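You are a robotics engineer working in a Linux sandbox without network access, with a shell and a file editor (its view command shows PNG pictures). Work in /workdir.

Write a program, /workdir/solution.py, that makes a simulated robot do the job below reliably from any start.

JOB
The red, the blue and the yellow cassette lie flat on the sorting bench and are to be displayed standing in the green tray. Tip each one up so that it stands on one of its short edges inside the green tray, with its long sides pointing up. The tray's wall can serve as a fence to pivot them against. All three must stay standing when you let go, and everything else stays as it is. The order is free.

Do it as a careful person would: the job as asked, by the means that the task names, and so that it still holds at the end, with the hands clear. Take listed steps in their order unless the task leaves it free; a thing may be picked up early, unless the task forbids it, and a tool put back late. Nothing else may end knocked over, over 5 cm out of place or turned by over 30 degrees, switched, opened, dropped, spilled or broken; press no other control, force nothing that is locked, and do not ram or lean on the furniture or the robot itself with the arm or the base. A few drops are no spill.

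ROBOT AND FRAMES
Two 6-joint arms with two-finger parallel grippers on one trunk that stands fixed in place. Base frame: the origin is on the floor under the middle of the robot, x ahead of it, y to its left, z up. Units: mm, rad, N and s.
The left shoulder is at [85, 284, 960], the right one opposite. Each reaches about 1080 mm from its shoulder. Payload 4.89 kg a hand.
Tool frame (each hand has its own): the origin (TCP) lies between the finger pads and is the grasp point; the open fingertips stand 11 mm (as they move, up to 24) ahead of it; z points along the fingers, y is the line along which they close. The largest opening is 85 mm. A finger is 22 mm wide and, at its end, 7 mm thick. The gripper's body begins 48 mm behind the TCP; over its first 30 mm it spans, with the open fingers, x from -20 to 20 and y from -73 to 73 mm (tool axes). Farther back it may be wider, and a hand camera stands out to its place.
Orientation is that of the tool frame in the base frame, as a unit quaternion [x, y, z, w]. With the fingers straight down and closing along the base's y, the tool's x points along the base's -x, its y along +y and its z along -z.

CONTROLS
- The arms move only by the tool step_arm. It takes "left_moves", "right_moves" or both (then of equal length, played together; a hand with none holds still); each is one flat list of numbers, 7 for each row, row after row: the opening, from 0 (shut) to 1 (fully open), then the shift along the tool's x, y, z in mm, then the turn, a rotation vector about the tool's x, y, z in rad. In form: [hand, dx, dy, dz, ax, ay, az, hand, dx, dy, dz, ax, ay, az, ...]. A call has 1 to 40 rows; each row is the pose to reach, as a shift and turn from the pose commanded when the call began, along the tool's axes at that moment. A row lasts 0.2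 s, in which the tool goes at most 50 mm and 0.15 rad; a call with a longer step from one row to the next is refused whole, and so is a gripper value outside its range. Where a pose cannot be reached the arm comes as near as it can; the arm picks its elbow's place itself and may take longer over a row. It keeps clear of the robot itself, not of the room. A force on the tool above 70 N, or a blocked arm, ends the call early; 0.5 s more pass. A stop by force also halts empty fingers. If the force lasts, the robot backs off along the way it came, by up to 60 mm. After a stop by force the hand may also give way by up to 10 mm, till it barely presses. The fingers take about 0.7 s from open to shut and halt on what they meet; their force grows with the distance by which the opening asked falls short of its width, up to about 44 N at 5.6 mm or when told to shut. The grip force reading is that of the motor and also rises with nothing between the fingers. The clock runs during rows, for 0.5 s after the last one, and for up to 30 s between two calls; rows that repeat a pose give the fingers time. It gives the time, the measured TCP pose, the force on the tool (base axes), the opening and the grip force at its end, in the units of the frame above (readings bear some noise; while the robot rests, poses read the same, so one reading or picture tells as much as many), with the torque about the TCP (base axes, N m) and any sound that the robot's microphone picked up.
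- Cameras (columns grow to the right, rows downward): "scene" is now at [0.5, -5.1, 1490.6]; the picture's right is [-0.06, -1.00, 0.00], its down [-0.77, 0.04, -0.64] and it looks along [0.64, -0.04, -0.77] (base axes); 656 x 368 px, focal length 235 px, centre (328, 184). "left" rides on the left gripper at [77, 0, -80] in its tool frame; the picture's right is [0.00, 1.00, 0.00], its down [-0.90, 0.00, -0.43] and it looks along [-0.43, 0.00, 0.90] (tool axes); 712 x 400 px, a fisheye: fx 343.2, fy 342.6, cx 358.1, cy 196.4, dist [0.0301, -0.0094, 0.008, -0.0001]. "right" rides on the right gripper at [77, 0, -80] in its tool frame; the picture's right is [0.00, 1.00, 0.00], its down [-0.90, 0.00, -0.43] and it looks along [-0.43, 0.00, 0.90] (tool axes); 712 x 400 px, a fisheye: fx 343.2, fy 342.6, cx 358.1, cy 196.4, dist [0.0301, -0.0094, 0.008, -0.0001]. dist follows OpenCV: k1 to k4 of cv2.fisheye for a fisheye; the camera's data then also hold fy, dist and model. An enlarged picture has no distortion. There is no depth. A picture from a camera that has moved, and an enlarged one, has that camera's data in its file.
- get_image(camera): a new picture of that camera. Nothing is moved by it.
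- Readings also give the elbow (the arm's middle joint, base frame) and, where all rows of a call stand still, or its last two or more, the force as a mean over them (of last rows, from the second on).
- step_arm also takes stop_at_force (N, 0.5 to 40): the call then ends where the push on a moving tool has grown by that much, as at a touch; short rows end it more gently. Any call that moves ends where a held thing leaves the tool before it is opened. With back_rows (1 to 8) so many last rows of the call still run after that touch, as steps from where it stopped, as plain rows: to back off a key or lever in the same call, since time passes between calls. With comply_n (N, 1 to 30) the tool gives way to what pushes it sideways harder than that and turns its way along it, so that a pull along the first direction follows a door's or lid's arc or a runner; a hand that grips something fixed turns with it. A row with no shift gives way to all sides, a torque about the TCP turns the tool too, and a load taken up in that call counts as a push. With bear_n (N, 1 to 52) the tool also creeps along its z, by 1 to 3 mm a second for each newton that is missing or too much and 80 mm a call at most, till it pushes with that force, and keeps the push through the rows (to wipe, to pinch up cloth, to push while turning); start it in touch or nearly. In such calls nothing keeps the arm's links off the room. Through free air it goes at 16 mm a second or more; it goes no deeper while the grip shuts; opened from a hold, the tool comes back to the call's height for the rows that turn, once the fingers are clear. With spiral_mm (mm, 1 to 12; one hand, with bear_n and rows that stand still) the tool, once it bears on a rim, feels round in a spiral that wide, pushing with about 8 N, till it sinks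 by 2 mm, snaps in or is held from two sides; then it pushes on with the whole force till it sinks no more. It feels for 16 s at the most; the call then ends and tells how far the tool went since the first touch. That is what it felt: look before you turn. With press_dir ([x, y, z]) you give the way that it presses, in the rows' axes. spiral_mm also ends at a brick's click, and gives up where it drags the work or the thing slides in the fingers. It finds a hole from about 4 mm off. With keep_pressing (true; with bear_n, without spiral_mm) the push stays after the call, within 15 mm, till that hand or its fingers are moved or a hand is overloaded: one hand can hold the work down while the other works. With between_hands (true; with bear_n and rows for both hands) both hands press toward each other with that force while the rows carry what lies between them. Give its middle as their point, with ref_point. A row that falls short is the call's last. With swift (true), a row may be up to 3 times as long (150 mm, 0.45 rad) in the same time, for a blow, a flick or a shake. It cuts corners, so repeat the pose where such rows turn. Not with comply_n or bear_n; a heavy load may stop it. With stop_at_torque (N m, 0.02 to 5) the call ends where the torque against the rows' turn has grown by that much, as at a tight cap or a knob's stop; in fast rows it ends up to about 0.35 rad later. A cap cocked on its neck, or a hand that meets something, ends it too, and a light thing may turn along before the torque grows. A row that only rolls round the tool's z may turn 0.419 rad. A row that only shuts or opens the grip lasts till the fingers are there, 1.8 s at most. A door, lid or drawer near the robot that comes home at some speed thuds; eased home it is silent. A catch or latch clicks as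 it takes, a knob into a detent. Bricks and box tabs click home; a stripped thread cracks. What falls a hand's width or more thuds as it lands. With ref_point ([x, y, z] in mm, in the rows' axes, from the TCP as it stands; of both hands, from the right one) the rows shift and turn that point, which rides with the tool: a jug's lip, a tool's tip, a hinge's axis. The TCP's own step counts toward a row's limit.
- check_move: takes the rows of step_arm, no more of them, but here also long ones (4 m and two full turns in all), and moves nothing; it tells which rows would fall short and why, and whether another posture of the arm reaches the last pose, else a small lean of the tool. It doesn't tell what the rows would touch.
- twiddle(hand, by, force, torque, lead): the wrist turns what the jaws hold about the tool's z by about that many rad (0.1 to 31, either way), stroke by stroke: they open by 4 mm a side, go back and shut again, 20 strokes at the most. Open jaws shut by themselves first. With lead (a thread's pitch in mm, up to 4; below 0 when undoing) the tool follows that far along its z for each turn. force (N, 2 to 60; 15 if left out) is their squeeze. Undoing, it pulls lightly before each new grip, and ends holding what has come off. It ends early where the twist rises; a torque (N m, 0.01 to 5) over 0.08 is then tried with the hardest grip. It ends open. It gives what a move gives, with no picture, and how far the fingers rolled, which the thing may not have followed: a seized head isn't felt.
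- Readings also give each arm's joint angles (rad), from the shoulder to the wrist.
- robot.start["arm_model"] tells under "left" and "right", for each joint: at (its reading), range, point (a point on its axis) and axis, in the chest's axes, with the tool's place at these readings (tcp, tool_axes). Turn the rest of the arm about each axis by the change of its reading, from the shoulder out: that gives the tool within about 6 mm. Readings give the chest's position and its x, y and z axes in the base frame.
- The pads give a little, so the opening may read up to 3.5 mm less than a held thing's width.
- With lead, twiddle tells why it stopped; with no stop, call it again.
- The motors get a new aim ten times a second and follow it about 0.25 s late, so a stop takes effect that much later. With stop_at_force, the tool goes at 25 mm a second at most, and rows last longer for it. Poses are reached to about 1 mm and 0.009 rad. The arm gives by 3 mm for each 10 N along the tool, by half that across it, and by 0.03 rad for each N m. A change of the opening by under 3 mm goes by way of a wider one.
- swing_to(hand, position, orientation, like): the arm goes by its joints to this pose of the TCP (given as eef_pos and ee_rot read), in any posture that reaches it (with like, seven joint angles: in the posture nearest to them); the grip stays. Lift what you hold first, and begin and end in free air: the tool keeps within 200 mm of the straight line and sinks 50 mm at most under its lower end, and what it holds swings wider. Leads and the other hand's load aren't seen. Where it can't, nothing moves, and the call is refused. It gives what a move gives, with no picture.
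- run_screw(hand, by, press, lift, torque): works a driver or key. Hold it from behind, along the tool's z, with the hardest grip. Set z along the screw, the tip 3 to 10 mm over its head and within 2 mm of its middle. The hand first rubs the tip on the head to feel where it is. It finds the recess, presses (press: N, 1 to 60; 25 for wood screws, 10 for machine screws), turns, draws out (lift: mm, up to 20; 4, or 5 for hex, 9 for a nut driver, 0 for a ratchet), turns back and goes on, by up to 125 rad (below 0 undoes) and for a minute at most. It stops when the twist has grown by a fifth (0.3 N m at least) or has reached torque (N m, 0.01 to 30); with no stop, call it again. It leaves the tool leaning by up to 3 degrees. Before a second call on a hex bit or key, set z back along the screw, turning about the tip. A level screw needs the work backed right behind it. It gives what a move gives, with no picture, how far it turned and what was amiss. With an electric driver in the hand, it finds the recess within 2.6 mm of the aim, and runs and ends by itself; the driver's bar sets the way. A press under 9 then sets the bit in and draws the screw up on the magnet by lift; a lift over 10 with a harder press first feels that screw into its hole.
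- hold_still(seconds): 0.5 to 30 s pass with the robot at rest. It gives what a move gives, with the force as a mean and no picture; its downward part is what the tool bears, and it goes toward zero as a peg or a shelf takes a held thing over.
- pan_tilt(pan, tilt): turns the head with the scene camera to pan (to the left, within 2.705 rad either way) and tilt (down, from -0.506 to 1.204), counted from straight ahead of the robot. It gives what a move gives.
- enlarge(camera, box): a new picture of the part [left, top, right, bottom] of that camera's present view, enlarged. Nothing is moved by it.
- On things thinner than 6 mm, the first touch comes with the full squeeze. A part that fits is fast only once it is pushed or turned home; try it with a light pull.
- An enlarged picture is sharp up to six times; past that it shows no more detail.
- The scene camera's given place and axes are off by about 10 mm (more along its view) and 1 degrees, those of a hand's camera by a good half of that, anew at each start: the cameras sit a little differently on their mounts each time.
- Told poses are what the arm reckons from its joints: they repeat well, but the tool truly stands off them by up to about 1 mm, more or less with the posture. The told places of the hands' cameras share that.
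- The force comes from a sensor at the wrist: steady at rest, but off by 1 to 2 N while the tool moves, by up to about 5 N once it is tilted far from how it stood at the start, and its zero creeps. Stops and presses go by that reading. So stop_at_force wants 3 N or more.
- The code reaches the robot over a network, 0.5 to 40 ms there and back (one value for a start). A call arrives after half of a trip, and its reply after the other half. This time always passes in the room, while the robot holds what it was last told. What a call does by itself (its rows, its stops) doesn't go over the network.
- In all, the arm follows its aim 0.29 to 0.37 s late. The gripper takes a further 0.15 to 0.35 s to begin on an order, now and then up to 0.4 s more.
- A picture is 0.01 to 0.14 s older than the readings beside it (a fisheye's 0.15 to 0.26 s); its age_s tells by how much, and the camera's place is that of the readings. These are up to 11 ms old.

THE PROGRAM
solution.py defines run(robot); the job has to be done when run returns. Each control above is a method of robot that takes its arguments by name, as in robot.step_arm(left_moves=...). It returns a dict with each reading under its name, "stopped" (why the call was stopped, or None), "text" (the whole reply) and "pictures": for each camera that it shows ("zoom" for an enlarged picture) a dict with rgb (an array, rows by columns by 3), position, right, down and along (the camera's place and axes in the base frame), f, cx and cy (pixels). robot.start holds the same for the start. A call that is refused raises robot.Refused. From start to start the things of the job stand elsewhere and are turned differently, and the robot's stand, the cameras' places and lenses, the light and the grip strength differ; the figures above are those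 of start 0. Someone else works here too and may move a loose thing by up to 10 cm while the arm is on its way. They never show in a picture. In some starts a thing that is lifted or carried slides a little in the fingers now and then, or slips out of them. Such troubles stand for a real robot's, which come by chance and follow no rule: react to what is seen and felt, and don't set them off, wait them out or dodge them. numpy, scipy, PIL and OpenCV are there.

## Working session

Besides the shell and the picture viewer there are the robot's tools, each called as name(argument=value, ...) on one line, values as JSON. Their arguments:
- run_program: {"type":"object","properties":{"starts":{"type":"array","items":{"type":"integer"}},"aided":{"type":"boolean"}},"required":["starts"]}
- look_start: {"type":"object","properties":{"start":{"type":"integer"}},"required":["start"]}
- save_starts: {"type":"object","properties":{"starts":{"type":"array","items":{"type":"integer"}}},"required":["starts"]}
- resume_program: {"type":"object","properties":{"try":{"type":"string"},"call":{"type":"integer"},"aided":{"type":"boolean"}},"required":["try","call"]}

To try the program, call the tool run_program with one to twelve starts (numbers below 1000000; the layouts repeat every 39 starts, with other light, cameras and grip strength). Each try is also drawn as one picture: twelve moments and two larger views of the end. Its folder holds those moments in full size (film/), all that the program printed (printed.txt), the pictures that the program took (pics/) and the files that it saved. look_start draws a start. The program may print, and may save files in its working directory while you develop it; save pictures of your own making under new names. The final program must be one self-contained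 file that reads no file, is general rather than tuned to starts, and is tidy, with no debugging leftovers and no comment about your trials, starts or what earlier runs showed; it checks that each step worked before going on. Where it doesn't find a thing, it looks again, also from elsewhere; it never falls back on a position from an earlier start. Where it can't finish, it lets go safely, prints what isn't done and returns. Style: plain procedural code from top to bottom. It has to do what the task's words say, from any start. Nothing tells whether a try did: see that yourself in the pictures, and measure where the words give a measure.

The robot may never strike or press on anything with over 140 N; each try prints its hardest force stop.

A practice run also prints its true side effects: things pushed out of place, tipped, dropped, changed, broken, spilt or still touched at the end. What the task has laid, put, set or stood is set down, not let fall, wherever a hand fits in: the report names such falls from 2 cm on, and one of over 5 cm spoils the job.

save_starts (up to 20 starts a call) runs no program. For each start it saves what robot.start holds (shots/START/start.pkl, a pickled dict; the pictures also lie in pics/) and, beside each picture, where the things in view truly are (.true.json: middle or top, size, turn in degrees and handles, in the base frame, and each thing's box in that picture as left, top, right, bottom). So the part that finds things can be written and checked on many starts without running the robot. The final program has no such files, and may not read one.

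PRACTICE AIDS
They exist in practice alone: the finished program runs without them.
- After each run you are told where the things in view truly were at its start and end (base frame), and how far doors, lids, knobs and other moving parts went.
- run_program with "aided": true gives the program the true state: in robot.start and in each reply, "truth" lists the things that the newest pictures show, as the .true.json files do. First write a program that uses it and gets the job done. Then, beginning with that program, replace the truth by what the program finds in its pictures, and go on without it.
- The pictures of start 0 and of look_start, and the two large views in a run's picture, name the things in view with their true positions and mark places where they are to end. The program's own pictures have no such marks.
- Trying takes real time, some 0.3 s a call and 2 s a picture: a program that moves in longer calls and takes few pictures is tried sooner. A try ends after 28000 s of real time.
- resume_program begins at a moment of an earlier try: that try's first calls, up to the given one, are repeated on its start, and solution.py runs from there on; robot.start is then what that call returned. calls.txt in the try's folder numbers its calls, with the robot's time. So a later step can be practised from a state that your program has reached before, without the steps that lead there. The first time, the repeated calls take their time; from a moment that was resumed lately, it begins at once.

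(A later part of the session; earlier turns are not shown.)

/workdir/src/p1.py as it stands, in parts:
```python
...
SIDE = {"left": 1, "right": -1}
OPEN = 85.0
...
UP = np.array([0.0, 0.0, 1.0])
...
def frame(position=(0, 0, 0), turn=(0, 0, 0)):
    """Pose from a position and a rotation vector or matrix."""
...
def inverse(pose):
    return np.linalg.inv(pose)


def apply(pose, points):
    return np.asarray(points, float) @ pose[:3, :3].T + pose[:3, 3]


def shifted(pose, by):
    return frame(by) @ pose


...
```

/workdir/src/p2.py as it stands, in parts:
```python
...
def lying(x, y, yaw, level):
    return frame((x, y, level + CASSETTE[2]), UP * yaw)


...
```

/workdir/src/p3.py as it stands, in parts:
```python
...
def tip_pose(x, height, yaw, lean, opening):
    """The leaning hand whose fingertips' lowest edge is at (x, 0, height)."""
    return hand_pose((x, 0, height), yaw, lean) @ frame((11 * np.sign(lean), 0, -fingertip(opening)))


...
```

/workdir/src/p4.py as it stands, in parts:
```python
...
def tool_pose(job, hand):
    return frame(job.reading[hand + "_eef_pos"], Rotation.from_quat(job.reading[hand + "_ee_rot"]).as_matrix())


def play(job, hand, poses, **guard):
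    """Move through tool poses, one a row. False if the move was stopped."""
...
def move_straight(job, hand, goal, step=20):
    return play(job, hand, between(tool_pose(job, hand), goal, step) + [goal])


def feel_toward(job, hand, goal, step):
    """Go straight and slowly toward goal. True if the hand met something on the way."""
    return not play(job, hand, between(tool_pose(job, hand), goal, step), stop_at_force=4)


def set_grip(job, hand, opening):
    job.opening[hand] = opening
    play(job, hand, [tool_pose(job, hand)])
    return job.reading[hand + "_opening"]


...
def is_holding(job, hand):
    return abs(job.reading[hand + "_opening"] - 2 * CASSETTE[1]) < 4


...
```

View /workdir/runs/009_start6/film.png

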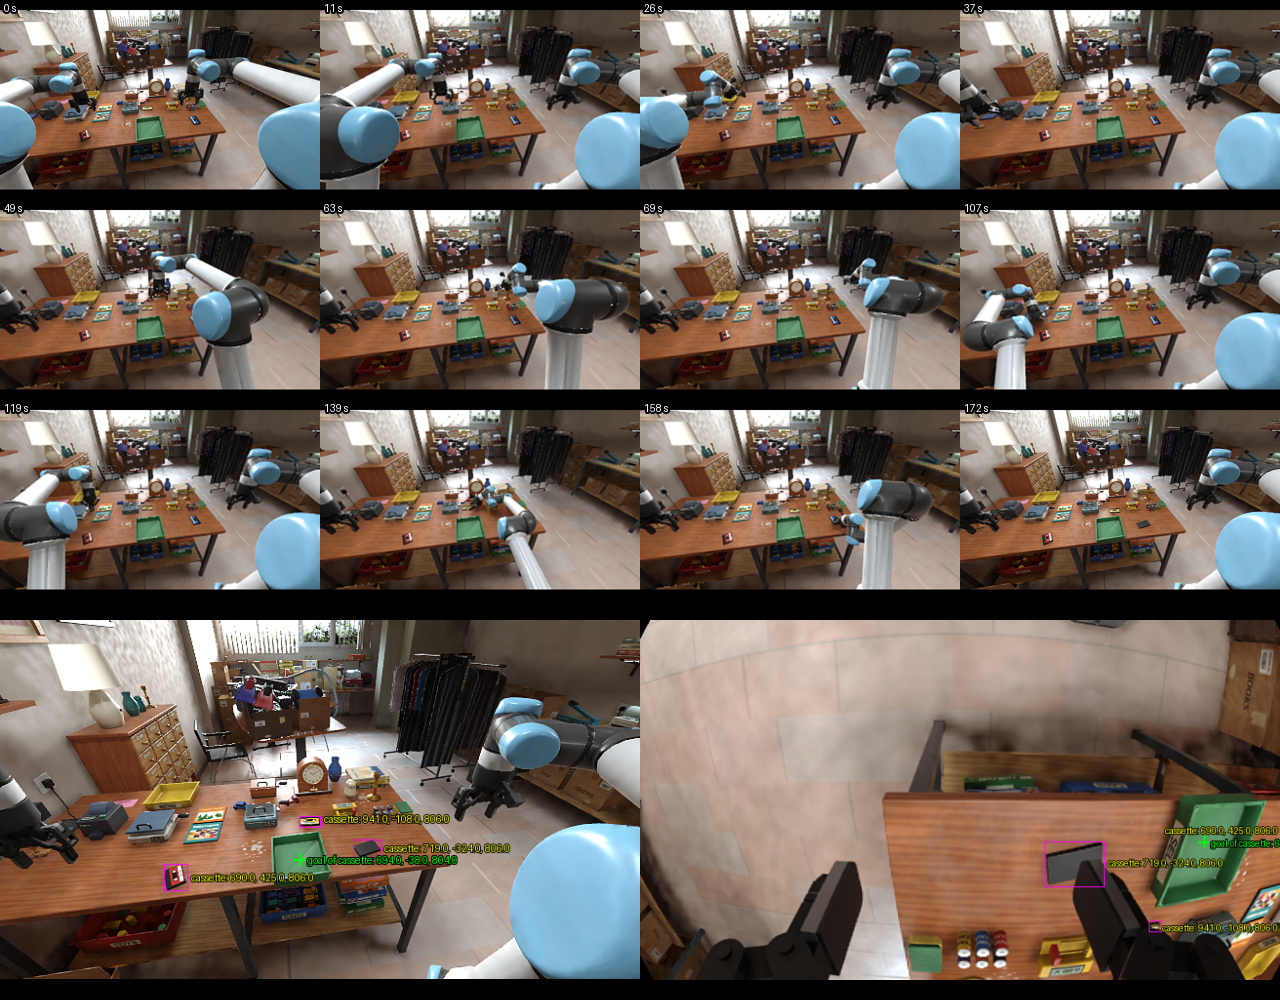

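```bash
cd /workdir && cat > x1.py <<'EOF'

def run(robot):
    np.set_printoptions(precision=1,suppress=True)
    job = SimpleNamespace(robot=robot, reading=robot.start, opening=dict.fromkeys(SIDE, 0), mount=dict.fromkeys(SIDE, frame()))
    hand='left'
    def show(tag):
        r=robot.get_image(camera=hand); T=tool_pose(job,hand)
        t=min((t for t in r['truth'] if t['name']=='cassette'),key=lambda t:np.linalg.norm(t['centre']-T[:3,3]))
        print(tag,job.reading['time'],round(T[2,3]),(t['centre']-T[:3,3]).round(),t['tilt'],job.reading[hand+'_opening'],job.reading[hand+'_gripper_force'],bool(job.reading['stopped']))
    show('grip')
    for k in range(3):
        move_straight(job,hand,shifted(tool_pose(job,hand),15*UP)); show('lift')
    for k in range(3):
        job.reading=robot.hold_still(seconds=2); show('hold')
    for k in range(4):
        move_straight(job,hand,shifted(tool_pose(job,hand),25*UP)); show('lift')
    for k in range(6):
        move_straight(job,hand,shifted(tool_pose(job,hand),(0,60*(-1)**k,0)),35); show('move')
EOF
cat src/p1.py src/p2.py src/p3.py src/p4.py x1.py > solution.py; sed -n 63,67p runs/009_start6/calls.txt
```

```text
63 110.5 s step_arm
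64 112.8 s step_arm
65 114.6 s step_arm
66 116.5 s step_arm
67 119.3 s step_arm
```

resume_program(try="009_start6", call=65, aided=true)

```text
start 6: the program ran to its end; ended at 138 s after 33 calls; force stops 0; side effects: tape is still touched; picture: runs/010_start6/film.png
truly, at the start (base frame, mm): cassette middle [724.0, 457.0, 806.0], turned -152.0 degrees; sell tray top [694.0, -38.0, 804.0], turned 2.0 degrees; cassette middle [749.0, -438.0, 806.0], turned 3.0 degrees; cassette middle [994.0, -39.0, 806.0], turned 84.0 degrees; hinged disc case lid middle [934.0, 380.0, 809.0], turned to -0.0 degrees (shut 0.0, open 120.0); hinged disc case middle [935.0, 380.0, 804.0], turned -90.0 degrees; disc cleaner crank middle [1003.0, 490.0, 855.0], turned to 0.0 degrees (shut 0.0, open 360.0); cassette rewinder lid middle [977.0, 120.0, 879.0], turned to -0.0 degrees (shut 0.0, open 100.0); tray middle [694.0, -38.0, 825.0], turned 2.0 degrees; disc cleaner lid middle [979.0, 600.0, 866.0], turned to -0.0 degrees (shut 0.0, open 100.0); cassette rewinder middle [980.0, 120.0, 837.0], turned -90.0 degrees; disc cleaner middle [992.0, 600.0, 830.0], turned -90.0 degrees
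truly, at the end (base frame, mm): cassette middle [722.0, 436.0, 948.0], turned -152.0 degrees; sell tray top [694.0, -38.0, 804.0], turned 2.0 degrees; cassette middle [749.0, -438.0, 806.0], turned 3.0 degrees; cassette middle [994.0, -39.0, 806.0], turned 84.0 degrees; hinged disc case lid middle [934.0, 380.0, 809.0], turned to -0.0 degrees (shut 0.0, open 120.0); hinged disc case middle [935.0, 380.0, 804.0], turned -90.0 degrees; disc cleaner crank middle [1003.0, 490.0, 855.0], turned to 0.0 degrees (shut 0.0, open 360.0); disc cleaner lid middle [979.0, 600.0, 866.0], turned to -0.0 degrees (shut 0.0, open 100.0); disc cleaner middle [992.0, 600.0, 830.0], turned -90.0 degrees; hinged disc case lid middle [1074.0, 380.0, 809.0], turned to -0.0 degrees (shut 0.0, open 120.0); hinged disc case middle [1075.0, 380.0, 804.0], turned -90.0 degrees; cassette rewinder lid middle [977.0, 120.0, 879.0], turned to -0.0 degrees (shut 0.0, open 100.0); cassette rewinder middle [980.0, 120.0, 837.0], turned -90.0 degrees
truly, parts that move: hinged disc case lid turns from 0 (shut) to 120 (open) degrees: -0 at the start, -0 to -0 on the way, -0 at the end; disc cleaner crank turns from 0 (shut) to 360 (open) degrees: 0 at the start, 0 to 0 on the way, 0 at the end; cassette rewinder lid turns from 0 (shut) to 100 (open) degrees: -0 at the start, -0 to -0 on the way, -0 at the end; disc cleaner lid turns from 0 (shut) to 100 (open) degrees: -0 at the start, -0 to -0 on the way, -0 at the end; cassette rewinder crank turns from 0 (shut) to 360 (open) degrees: 0 at the start, 0 to 0 on the way, 0 at the end; mantel clock winding key turns from 0 (shut) to 360 (open) degrees: 0 at the start, 0 to 0 on the way, 0 at the end; music box lid turns from 0 (shut) to 100 (open) degrees: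 -0 at the start, -0 to -0 on the way, -0 at the end; battery tester contact slider slides from 0 (shut) to 13 (open) mm: 0 at the start, 0 to 0 on the way, 0 at the end
grip 114.6 822 [-29. -16. -16.] 0 64.1 29.6 False
lift 115.7 837 [-29. -16. -16.] 0 64.1 29.8 False
lift 116.8 853 [-29. -16. -17.] 0 64.1 29.4 False
lift 117.8 867 [-30. -16. -17.] 0 64.1 29.6 False
hold 120.4 867 [-29. -16. -16.] 0 64.1 29.7 False
hold 122.9 867 [-29. -16. -16.] 0 64.1 30.0 False
hold 125.5 867 [-29. -16. -16.] 0 64.1 29.5 False
lift 126.7 893 [-29. -16. -16.] 0 64.1 29.6 False
lift 128.0 918 [-29. -16. -17.] 0 64.1 30.4 False
lift 129.2 942 [-29. -16. -17.] 0 64.1 30.0 False
lift 130.5 968 [-29. -16. -17.] 0 64.1 30.0 False
move 131.7 967 [-29. -16. -17.] 1 64.1 29.8 False
move 133.0 967 [-29. -16. -18.] 4 64.1 29.6 False
move 134.2 967 [-29. -15. -19.] 4 64.1 29.6 False
move 135.5 967 [-30. -16. -18.] 4 64.1 30.0 False
move 136.9 967 [-29. -16. -19.] 4 64.1 30.3 False
move 138.2 967 [-29. -16. -19.] 4 64.1 29.9 False
```

```bash
cd /workdir && python3 - <<'EOF'
s=open('x1.py').read()
s=s[:s.index("    show('grip')")]+'''    show('grip')
    for k in range(10):
        move_straight(job,hand,shifted(tool_pose(job,hand),12*UP)); show('lift')
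        if job.reading['stopped']: return
    for k in range(12):
        move_straight(job,hand,shifted(tool_pose(job,hand),(0,90*(-1)**k,0)),35); show('move')
        if job.reading['stopped']: return
'''
open('x1.py','w').write(s)
EOF
cat src/p1.py src/p2.py src/p3.py src/p4.py x1.py > solution.py
```

```text
(no output)
```

resume_program(try="009_start1", call=85, aided=true)

```text
start 1: the program ran to its end; ended at 159 s after 3 calls; force stops 0; side effects: rewinder crank was changed; tape is still touched; picture: runs/011_start1/film.png
truly, at the start (base frame, mm): cassette middle [654.0, 268.0, 806.0], turned 166.0 degrees; sell tray top [750.0, -41.0, 804.0], turned -131.0 degrees; cassette middle [786.0, -365.0, 806.0], turned 170.0 degrees; cassette middle [974.0, -11.0, 806.0], turned 15.0 degrees; tray middle [750.0, -41.0, 825.0], turned -131.0 degrees; battery middle [900.0, -390.0, 825.0], turned -33.0 degrees; battery tester contact slider middle [937.0, -275.0, 837.0], slid to 0.0 (shut 0.0, open 13.0); battery middle [900.0, -426.0, 825.0], turned -56.0 degrees; battery middle [900.0, -462.0, 825.0], turned -47.0 degrees; battery middle [940.0, -390.0, 825.0], turned -71.0 degrees; battery middle [940.0, -426.0, 825.0], turned -59.0 degrees; battery tester middle [960.0, -240.0, 825.0], turned -90.0 degrees
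truly, at the end (base frame, mm): cassette middle [659.0, 289.0, 806.0], turned 165.0 degrees; sell tray top [750.0, -41.0, 804.0], turned -131.0 degrees; cassette middle [786.0, -365.0, 806.0], turned 170.0 degrees; cassette middle [807.0, -28.0, 854.0], turned -108.0 degrees; hinged disc case lid middle [934.0, 430.0, 809.0], turned to -0.0 degrees (shut 0.0, open 120.0); hinged disc case middle [935.0, 430.0, 804.0], turned -90.0 degrees; tray middle [750.0, -41.0, 825.0], turned -131.0 degrees; cassette rewinder lid middle [978.0, 170.0, 879.0], turned to -0.0 degrees (shut 0.0, open 100.0); cassette rewinder middle [981.0, 170.0, 837.0], turned -90.0 degrees; cassette rewinder crank middle [979.0, 66.0, 885.0], turned to -95.1 degrees (shut 0.0, open 360.0); hinged disc case lid middle [1074.0, 430.0, 809.0], turned to -0.0 degrees (shut 0.0, open 120.0); hinged disc case middle [1075.0, 430.0, 804.0], turned -90.0 degrees; toy car middle [1115.0, 280.0, 817.0], turned -105.0 degrees
truly, parts that move: battery tester contact slider slides from 0 (shut) to 13 (open) mm: 0 at the start, 0 to 0 on the way, 0 at the end; hinged disc case lid turns from 0 (shut) to 120 (open) degrees: -0 at the start, -0 to -0 on the way, -0 at the end; disc cleaner crank turns from 0 (shut) to 360 (open) degrees: 0 at the start, 0 to 0 on the way, 0 at the end; disc cleaner lid turns from 0 (shut) to 100 (open) degrees: -0 at the start, -0 to -0 on the way, -0 at the end; cassette rewinder lid turns from 0 (shut) to 100 (open) degrees: -0 at the start, -0 to -0 on the way, -0 at the end; cassette rewinder crank turns from 0 (shut) to 360 (open) degrees: 0 at the start, -95.1 to 0 on the way, -95.1 at the end; mantel clock winding key turns from 0 (shut) to 360 (open) degrees: 0 at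 the start, 0 to 0 on the way, 0 at the end; music box lid turns from 0 (shut) to 100 (open) degrees: -0 at the start, -0 to -0 on the way, -0 at the end
grip 157.3 822 [-30.   7. -16.] 0 64.0 43.2 False
lift 159.3 836 [-26.  28. -30.] 0 0.0 35.5 True
```

```bash
cd /workdir && ls runs/011_start1/pics runs/010_start6/pics | head -20; python3 - <<'EOF'
import cv2,glob,numpy as np
a=sorted(glob.glob('runs/011_start1/pics/*left.png'))[-2:]+sorted(glob.glob('runs/010_start6/pics/*left.png'))[-17:][:1]+sorted(glob.glob('runs/010_start6/pics/*left.png'))[-1:]
ims=[cv2.imread(f) for f in a]; print(a)
cv2.imwrite('v/a.png',np.vstack([np.hstack(ims[:2]),np.hstack(ims[2:])]))
EOF
```

```text
runs/010_start6/pics:
081_left.json
081_left.png
083_left.json
083_left.png
085_left.json
085_left.png
087_left.json
087_left.png
090_left.json
090_left.png
092_left.json
092_left.png
094_left.json
094_left.png
096_left.json
096_left.png
099_left.json
099_left.png
101_left.json
['runs/011_start1/pics/105_left.png', 'runs/011_start1/pics/107_left.png', 'runs/010_start6/pics/081_left.png', 'runs/010_start6/pics/116_left.png']
```

View /workdir/v/a.png

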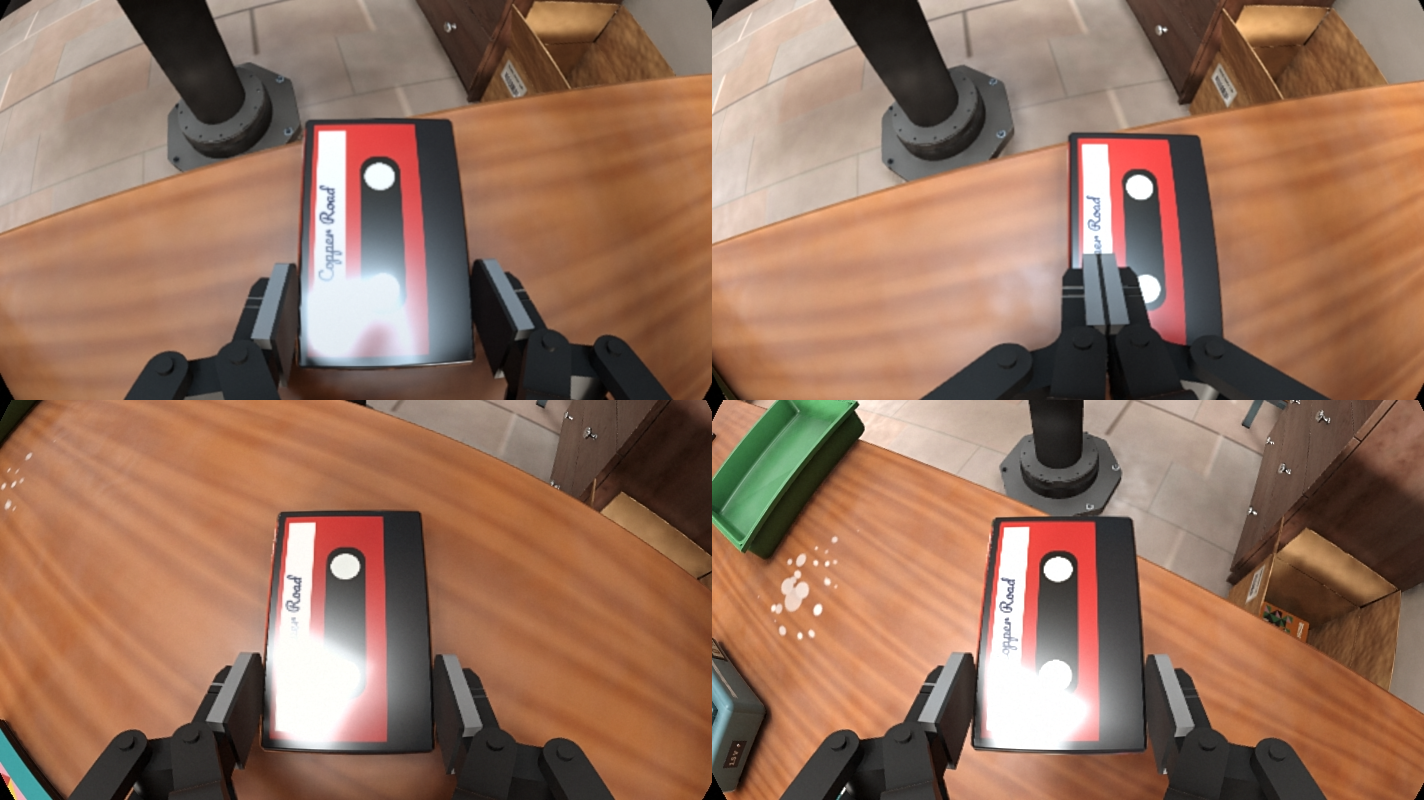

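```bash
cd /workdir && cat > x2.py <<'EOF'

def run(robot):
    np.set_printoptions(precision=1,suppress=True)
    job = SimpleNamespace(robot=robot, reading=robot.start, opening=dict.fromkeys(SIDE, OPEN), mount=dict.fromkeys(SIDE, frame()))
    hand='left'
    def truth():
        r=robot.get_image(camera=hand); T=tool_pose(job,hand)
        return min((t for t in r['truth'] if t['name']=='cassette'),key=lambda t:np.linalg.norm(t['centre']-T[:3,3]))
    t=truth()
    for gap,grip,lean in [(0.3,0,45),(1.8,0,45),(1.8,61,45),(1.8,0,25),(1.8,0,45),(3,0,45),(1.8,0,45),(0.3,0,45),(1.8,61,45),(1.8,0,45)]:
        c=lying(*t['centre'][:2],np.radians(166+(t['yaw']-166+90)%180-90),800)
        tool=c@tip_pose(-25,gap-6,0,np.radians(lean),64)
        job.opening[hand]=OPEN
        move_straight(job,hand,shifted(tool,30*UP)); move_straight(job,hand,tool,8)
        o=set_grip(job,hand,grip); z=tool_pose(job,hand)[2,3]-tool[2,3]; F=job.reading[hand+'_contact_force']; g=job.reading[hand+'_gripper_force']
        ok=move_straight(job,hand,shifted(tool,20*UP)) and 1
        ok=ok and move_straight(job,hand,shifted(tool,90*UP)) and 2
        t=truth(); T=tool_pose(job,hand)
        print(gap,grip,lean,'|',o,g,round(z,1),F,'ok',ok,round(T[2,3]),(t['centre']-T[:3,3]).round(),t['tilt'])
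        if ok:
            move_straight(job,hand,shifted(tool,8*UP)); feel_toward(job,hand,tool,2)
        set_grip(job,hand,OPEN); move_straight(job,hand,shifted(tool,30*UP)); t=truth()
EOF
cat src/p1.py src/p2.py src/p3.py src/p4.py x2.py > solution.py
```

```text
(no output)
```

resume_program(try="009_start1", call=84, aided=true)

```text
start 1: the program ran to its end; ended at 289 s after 103 calls; force stops 0; side effects: rewinder crank was changed; picture: runs/012_start1/film.png
truly, at the start (base frame, mm): cassette middle [654.0, 268.0, 806.0], turned 166.0 degrees; sell tray top [750.0, -41.0, 804.0], turned -131.0 degrees; cassette middle [786.0, -365.0, 806.0], turned 170.0 degrees; cassette middle [974.0, -11.0, 806.0], turned 15.0 degrees; tray middle [750.0, -41.0, 825.0], turned -131.0 degrees; battery middle [900.0, -390.0, 825.0], turned -33.0 degrees; battery tester contact slider middle [937.0, -275.0, 837.0], slid to 0.0 (shut 0.0, open 13.0); battery middle [900.0, -426.0, 825.0], turned -56.0 degrees; battery middle [900.0, -462.0, 825.0], turned -47.0 degrees; battery middle [940.0, -390.0, 825.0], turned -71.0 degrees; battery middle [940.0, -426.0, 825.0], turned -59.0 degrees; battery tester middle [960.0, -240.0, 825.0], turned -90.0 degrees
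truly, at the end (base frame, mm): cassette middle [708.0, 268.0, 806.0], turned 120.0 degrees; sell tray top [750.0, -41.0, 804.0], turned -131.0 degrees; cassette middle [786.0, -365.0, 806.0], turned 170.0 degrees; cassette middle [807.0, -28.0, 854.0], turned -108.0 degrees; cassette rewinder lid middle [978.0, 170.0, 879.0], turned to -0.0 degrees (shut 0.0, open 100.0); cassette rewinder middle [981.0, 170.0, 837.0], turned -90.0 degrees; hinged disc case lid middle [934.0, 430.0, 809.0], turned to -0.0 degrees (shut 0.0, open 120.0); hinged disc case middle [935.0, 430.0, 804.0], turned -90.0 degrees; tray middle [750.0, -41.0, 825.0], turned -131.0 degrees; cassette rewinder crank middle [979.0, 66.0, 885.0], turned to -95.1 degrees (shut 0.0, open 360.0); toy car middle [1115.0, 280.0, 817.0], turned -105.0 degrees; hinged disc case lid middle [1074.0, 430.0, 809.0], turned to -0.0 degrees (shut 0.0, open 120.0); hinged disc case middle [1075.0, 430.0, 804.0], turned -90.0 degrees
truly, parts that move: battery tester contact slider slides from 0 (shut) to 13 (open) mm: 0 at the start, 0 to 0 on the way, 0 at the end; hinged disc case lid turns from 0 (shut) to 120 (open) degrees: -0 at the start, -0 to -0 on the way, -0 at the end; disc cleaner crank turns from 0 (shut) to 360 (open) degrees: 0 at the start, 0 to 0 on the way, 0 at the end; disc cleaner lid turns from 0 (shut) to 100 (open) degrees: -0 at the start, -0 to -0 on the way, -0 at the end; cassette rewinder lid turns from 0 (shut) to 100 (open) degrees: -0 at the start, -0 to -0 on the way, -0 at the end; cassette rewinder crank turns from 0 (shut) to 360 (open) degrees: 0 at the start, -95.1 to 0 on the way, -95.1 at the end; mantel clock winding key turns from 0 (shut) to 360 (open) degrees: 0 at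 the start, 0 to 0 on the way, 0 at the end; music box lid turns from 0 (shut) to 100 (open) degrees: -0 at the start, -0 to -0 on the way, -0 at the end
0.3 0 45 | 64.0 43.6 0.5 [3.1, 2.2, 2.4] ok False 840 [-28.   6. -34.] 0
1.8 0 45 | 64.0 43.8 1.3 [3.1, 2.6, 2.2] ok 2 912 [-29.   8. -17.] 0
1.8 61 45 | 64.0 15.6 0.4 [3.0, 2.0, 2.6] ok 2 913 [-29.   7. -17.] 0
1.8 0 25 | 64.0 43.9 0.2 [1.7, 1.3, 2.1] ok 2 913 [-22.   5. -17.] 0
1.8 0 45 | 64.0 43.3 0.2 [3.2, 1.9, 2.1] ok 2 913 [-30.   7. -17.] 0
3 0 45 | 64.0 43.4 0.8 [2.7, 2.4, 2.6] ok False 914 [  28.   10. -108.] 0
1.8 0 45 | 64.0 43.5 0.2 [3.0, 0.3, 5.2] ok 2 913 [-16.  27. -17.] 1
0.3 0 45 | 64.0 43.5 0.8 [2.8, 0.0, 2.7] ok 2 911 [-16.  26. -16.] 0
1.8 61 45 | 64.0 16.2 -0.2 [2.7, 0.0, 2.8] ok 2 912 [-16.  26. -16.] 0
1.8 0 45 | 64.0 43.1 -0.0 [3.0, -0.1, 2.5] ok False 842 [-15.  25. -36.] 0
```

```bash
cd /workdir && sed -i 's/for gap,grip,lean in .*/for gap,grip,lean in [(1.2,61,45)]*12:/' x2.py && cat src/p1.py src/p2.py src/p3.py src/p4.py x2.py > solution.py
```

```text
(no output)
```

resume_program(try="009_start1", call=84, aided=true)

```text
start 1: the program ran to its end; ended at 300 s after 123 calls; force stops 0; side effects: rewinder crank was changed; picture: runs/013_start1/film.png
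truly, at the start (base frame, mm): cassette middle [654.0, 268.0, 806.0], turned 166.0 degrees; sell tray top [750.0, -41.0, 804.0], turned -131.0 degrees; cassette middle [786.0, -365.0, 806.0], turned 170.0 degrees; cassette middle [974.0, -11.0, 806.0], turned 15.0 degrees; tray middle [750.0, -41.0, 825.0], turned -131.0 degrees; battery middle [900.0, -390.0, 825.0], turned -33.0 degrees; battery tester contact slider middle [937.0, -275.0, 837.0], slid to 0.0 (shut 0.0, open 13.0); battery middle [900.0, -426.0, 825.0], turned -56.0 degrees; battery middle [900.0, -462.0, 825.0], turned -47.0 degrees; battery middle [940.0, -390.0, 825.0], turned -71.0 degrees; battery middle [940.0, -426.0, 825.0], turned -59.0 degrees; battery tester middle [960.0, -240.0, 825.0], turned -90.0 degrees
truly, at the end (base frame, mm): cassette middle [749.0, 268.0, 806.0], turned 144.0 degrees; sell tray top [750.0, -41.0, 804.0], turned -131.0 degrees; cassette middle [786.0, -365.0, 806.0], turned 170.0 degrees; cassette middle [807.0, -28.0, 854.0], turned -108.0 degrees; cassette rewinder lid middle [978.0, 170.0, 879.0], turned to -0.0 degrees (shut 0.0, open 100.0); cassette rewinder middle [981.0, 170.0, 837.0], turned -90.0 degrees; hinged disc case lid middle [934.0, 430.0, 809.0], turned to -0.0 degrees (shut 0.0, open 120.0); hinged disc case middle [935.0, 430.0, 804.0], turned -90.0 degrees; cassette rewinder crank middle [979.0, 66.0, 885.0], turned to -95.1 degrees (shut 0.0, open 360.0); tray middle [750.0, -41.0, 825.0], turned -131.0 degrees; toy car middle [1115.0, 280.0, 817.0], turned -105.0 degrees; hinged disc case lid middle [1074.0, 430.0, 809.0], turned to -0.0 degrees (shut 0.0, open 120.0); hinged disc case middle [1075.0, 430.0, 804.0], turned -90.0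 degrees; disc cleaner crank middle [1003.0, 540.0, 855.0], turned to 0.0 degrees (shut 0.0, open 360.0); toy truck middle [1125.0, 20.0, 817.0], turned -70.0 degrees; disc cleaner lid middle [979.0, 650.0, 866.0], turned to -0.0 degrees (shut 0.0, open 100.0)
truly, parts that move: battery tester contact slider slides from 0 (shut) to 13 (open) mm: 0 at the start, 0 to 0 on the way, 0 at the end; hinged disc case lid turns from 0 (shut) to 120 (open) degrees: -0 at the start, -0 to -0 on the way, -0 at the end; cassette rewinder lid turns from 0 (shut) to 100 (open) degrees: -0 at the start, -0 to -0 on the way, -0 at the end; cassette rewinder crank turns from 0 (shut) to 360 (open) degrees: -95.1 at the start, -95.1 to -95.1 on the way, -95.1 at the end; hinged disc case lid turns from 0 (shut) to 120 (open) degrees: -0 at the start, -0 to -0 on the way, -0 at the end; disc cleaner lid turns from 0 (shut) to 100 (open) degrees: -0 at the start, -0 to -0 on the way, -0 at the end; disc cleaner crank turns from 0 (shut) to 360 (open) degrees: 0 at the start, 0 to 0 on the way, 0 at the end
1.2 61 45 | 64.0 16.3 0.4 [3.0, 2.5, 2.5] ok False 911 [ -13.    2. -105.] 0
1.2 61 45 | 64.0 15.4 0.4 [3.1, 2.3, 2.3] ok False 912 [  43.    3. -106.] 0
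1.2 61 45 | 64.0 12.7 1.0 [3.0, 0.9, 2.8] ok False 841 [-24.  18. -35.] 0
1.2 61 45 | 64.0 15.7 0.7 [3.2, 1.6, 3.2] ok 2 885 [-24.  18. -16.] 0
1.2 61 45 | 64.0 16.1 -0.8 [3.5, 1.6, 2.6] ok 2 847 [-24.  16. -15.] 0
1.2 61 45 | 64.0 15.8 0.4 [3.2, 1.2, 3.7] ok 2 848 [-25.  17. -17.] 3
1.2 61 45 | 64.0 13.1 0.6 [3.3, 1.2, 3.1] ok False 842 [-23.  16. -36.] 0
1.2 61 45 | 64.0 16.6 0.7 [3.2, 1.5, 2.7] ok 2 841 [-25.  17. -16.] 0
1.2 61 45 | 64.0 15.6 -0.0 [3.0, 1.4, 2.6] ok 2 842 [-25.  17. -16.] 0
1.2 61 45 | 64.0 16.0 0.1 [2.5, 1.4, 3.1] ok 2 850 [-24.  18. -15.] 0
1.2 61 45 | 64.0 12.6 -0.3 [2.9, 1.5, 2.5] ok 2 850 [-24.  18. -15.] 1
1.2 61 45 | 64.0 15.8 0.3 [2.7, 1.5, 2.5] ok 2 850 [-24.  17. -16.] 0
```

```bash
cd /workdir && cat > x3.py <<'EOF'

def run(robot):
    np.set_printoptions(precision=1,suppress=True)
    job = SimpleNamespace(robot=robot, reading=robot.start, opening=dict.fromkeys(SIDE, OPEN), mount=dict.fromkeys(SIDE, frame()))
    hand='left'
    def truth():
        r=robot.get_image(camera=hand); T=tool_pose(job,hand)
        return min((t for t in r['truth'] if t['name']=='cassette'),key=lambda t:np.linalg.norm(t['centre']-T[:3,3]))
    def show(tag):
        t=truth(); T=tool_pose(job,hand); d=apply(inverse(T),t['centre'])
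        print(f"{tag} u{(d[0]+d[2])*.707:.0f} n{(d[0]-d[2])*.707:.0f} t{t['tilt']} o{job.reading[hand+'_opening']:.0f};",end=' ')
        return is_holding(job,hand)
    t=truth()
    for cycle in range(7):
        c=lying(*t['centre'][:2],np.radians(166+(t['yaw']-166+90)%180-90),800)
        tool=c@tip_pose(-25,1.5-6,0,np.radians(45),64)
        job.opening[hand]=OPEN
        move_straight(job,hand,shifted(tool,130*UP)); move_straight(job,hand,shifted(tool,30*UP)); move_straight(job,hand,tool,8)
        set_grip(job,hand,0)
        edge=c@frame((50,0,-6))
        tips=[shifted(edge@frame(turn=(0,a,0))@inverse(edge)@tool,UP*min(3,20*a)) for a in np.linspace(0,np.pi/2,15)[1:]]
        ok=play(job,hand,tips+tips[-1:]); ok=show('tip') and ok
        top=shifted(tips[-1],60*UP)
        if ok: ok=move_straight(job,hand,top); ok=show('lift') and ok
        for k in range(3):
            if ok: ok=play(job,hand,[shifted(top,(0,50*np.sin(a),0)) for a in np.linspace(0,2*np.pi,13)]+[top]); ok=show('move') and ok
        print()
        if ok:
            feel_toward(job,hand,shifted(tips[-1],-6*UP),4)
            up=tool_pose(job,hand)[2,3]-tips[-1][2,3]+2
            play(job,hand,[shifted(p,UP*up*k/14) for k,p in reversed(list(enumerate(tips)))]+[shifted(tool,3*UP)])
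        set_grip(job,hand,OPEN); move_straight(job,hand,shifted(tool_pose(job,hand),60*UP)); move_straight(job,hand,shifted(tool,90*UP)); t=truth()
        if t['tilt'] not in (0,180): print(t); break
EOF
cat src/p1.py src/p2.py src/p3.py src/p4.py x3.py > solution.py
```

```text
(no output)
```

resume_program(try="009_start1", call=84, aided=true)

```text
start 1: the program ran to its end; ended at 407 s after 141 calls; force stops 0; side effects: rewinder crank was changed; picture: runs/014_start1/film.png
truly, at the start (base frame, mm): cassette middle [654.0, 268.0, 806.0], turned 166.0 degrees; sell tray top [750.0, -41.0, 804.0], turned -131.0 degrees; cassette middle [786.0, -365.0, 806.0], turned 170.0 degrees; cassette middle [974.0, -11.0, 806.0], turned 15.0 degrees; tray middle [750.0, -41.0, 825.0], turned -131.0 degrees; battery middle [900.0, -390.0, 825.0], turned -33.0 degrees; battery tester contact slider middle [937.0, -275.0, 837.0], slid to 0.0 (shut 0.0, open 13.0); battery middle [900.0, -426.0, 825.0], turned -56.0 degrees; battery middle [900.0, -462.0, 825.0], turned -47.0 degrees; battery middle [940.0, -390.0, 825.0], turned -71.0 degrees; battery middle [940.0, -426.0, 825.0], turned -59.0 degrees; battery tester middle [960.0, -240.0, 825.0], turned -90.0 degrees
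truly, at the end (base frame, mm): cassette middle [606.0, 273.0, 806.0], turned 151.0 degrees; sell tray top [750.0, -41.0, 804.0], turned -131.0 degrees; cassette middle [786.0, -365.0, 806.0], turned 170.0 degrees; cassette middle [807.0, -28.0, 854.0], turned -108.0 degrees; tray middle [750.0, -41.0, 825.0], turned -131.0 degrees; cassette rewinder lid middle [978.0, 170.0, 879.0], turned to -0.0 degrees (shut 0.0, open 100.0); hinged disc case lid middle [934.0, 430.0, 809.0], turned to -0.0 degrees (shut 0.0, open 120.0); hinged disc case middle [935.0, 430.0, 804.0], turned -90.0 degrees; cassette rewinder middle [981.0, 170.0, 837.0], turned -90.0 degrees; cassette rewinder crank middle [979.0, 66.0, 885.0], turned to -95.1 degrees (shut 0.0, open 360.0)
truly, parts that move: battery tester contact slider slides from 0 (shut) to 13 (open) mm: 0 at the start, 0 to 0 on the way, 0 at the end; hinged disc case lid turns from 0 (shut) to 120 (open) degrees: -0 at the start, -0 to -0 on the way, -0 at the end; cassette rewinder lid turns from 0 (shut) to 100 (open) degrees: -0 at the start, -0 to -0 on the way, -0 at the end; cassette rewinder crank turns from 0 (shut) to 360 (open) degrees: -95.1 at the start, -95.1 to -95.1 on the way, -95.1 at the end; hinged disc case lid turns from 0 (shut) to 120 (open) degrees: -0 at the start, -0 to -0 on the way, -0 at the end; hinged disc case lid turns from 0 (shut) to 120 (open) degrees: -0 at the start, -0 to -0 on the way, -0 at the end; disc cleaner crank turns from 0 (shut) to 360 (open) degrees: 0 at the start, 0 to 0 on the way, 0 at the end
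tip u30 n-17 t90 o64; lift u29 n-17 t90 o64; move u30 n-17 t90 o64; move u29 n-17 t90 o64; move u33 n-17 t89 o64; 
tip u32 n-22 t87 o64; lift u38 n-20 t85 o64; move u39 n-20 t85 o64; move u38 n-20 t85 o64; move u42 n-20 t84 o64; 
tip u31 n-21 t90 o64; lift u31 n-21 t90 o64; move u36 n-20 t88 o64; move u36 n-20 t88 o64; move u35 n-20 t87 o64; 
tip u31 n-17 t89 o64; lift u30 n-18 t90 o64; move u31 n-17 t90 o64; move u31 n-17 t90 o64; move u30 n-17 t90 o64; 
tip u30 n-18 t91 o64; lift u30 n-18 t90 o64; move u30 n-18 t90 o64; move u33 n-18 t90 o64; move u34 n-17 t89 o64; 
tip u31 n-17 t90 o64; lift u31 n-18 t90 o64; move u35 n-17 t89 o64; move u34 n-17 t89 o64; move u34 n-18 t89 o64; 
tip u31 n-18 t90 o64; lift u31 n-18 t90 o64; move u36 n-17 t89 o64; move u36 n-17 t89 o64; move u36 n-18 t89 o64;
```

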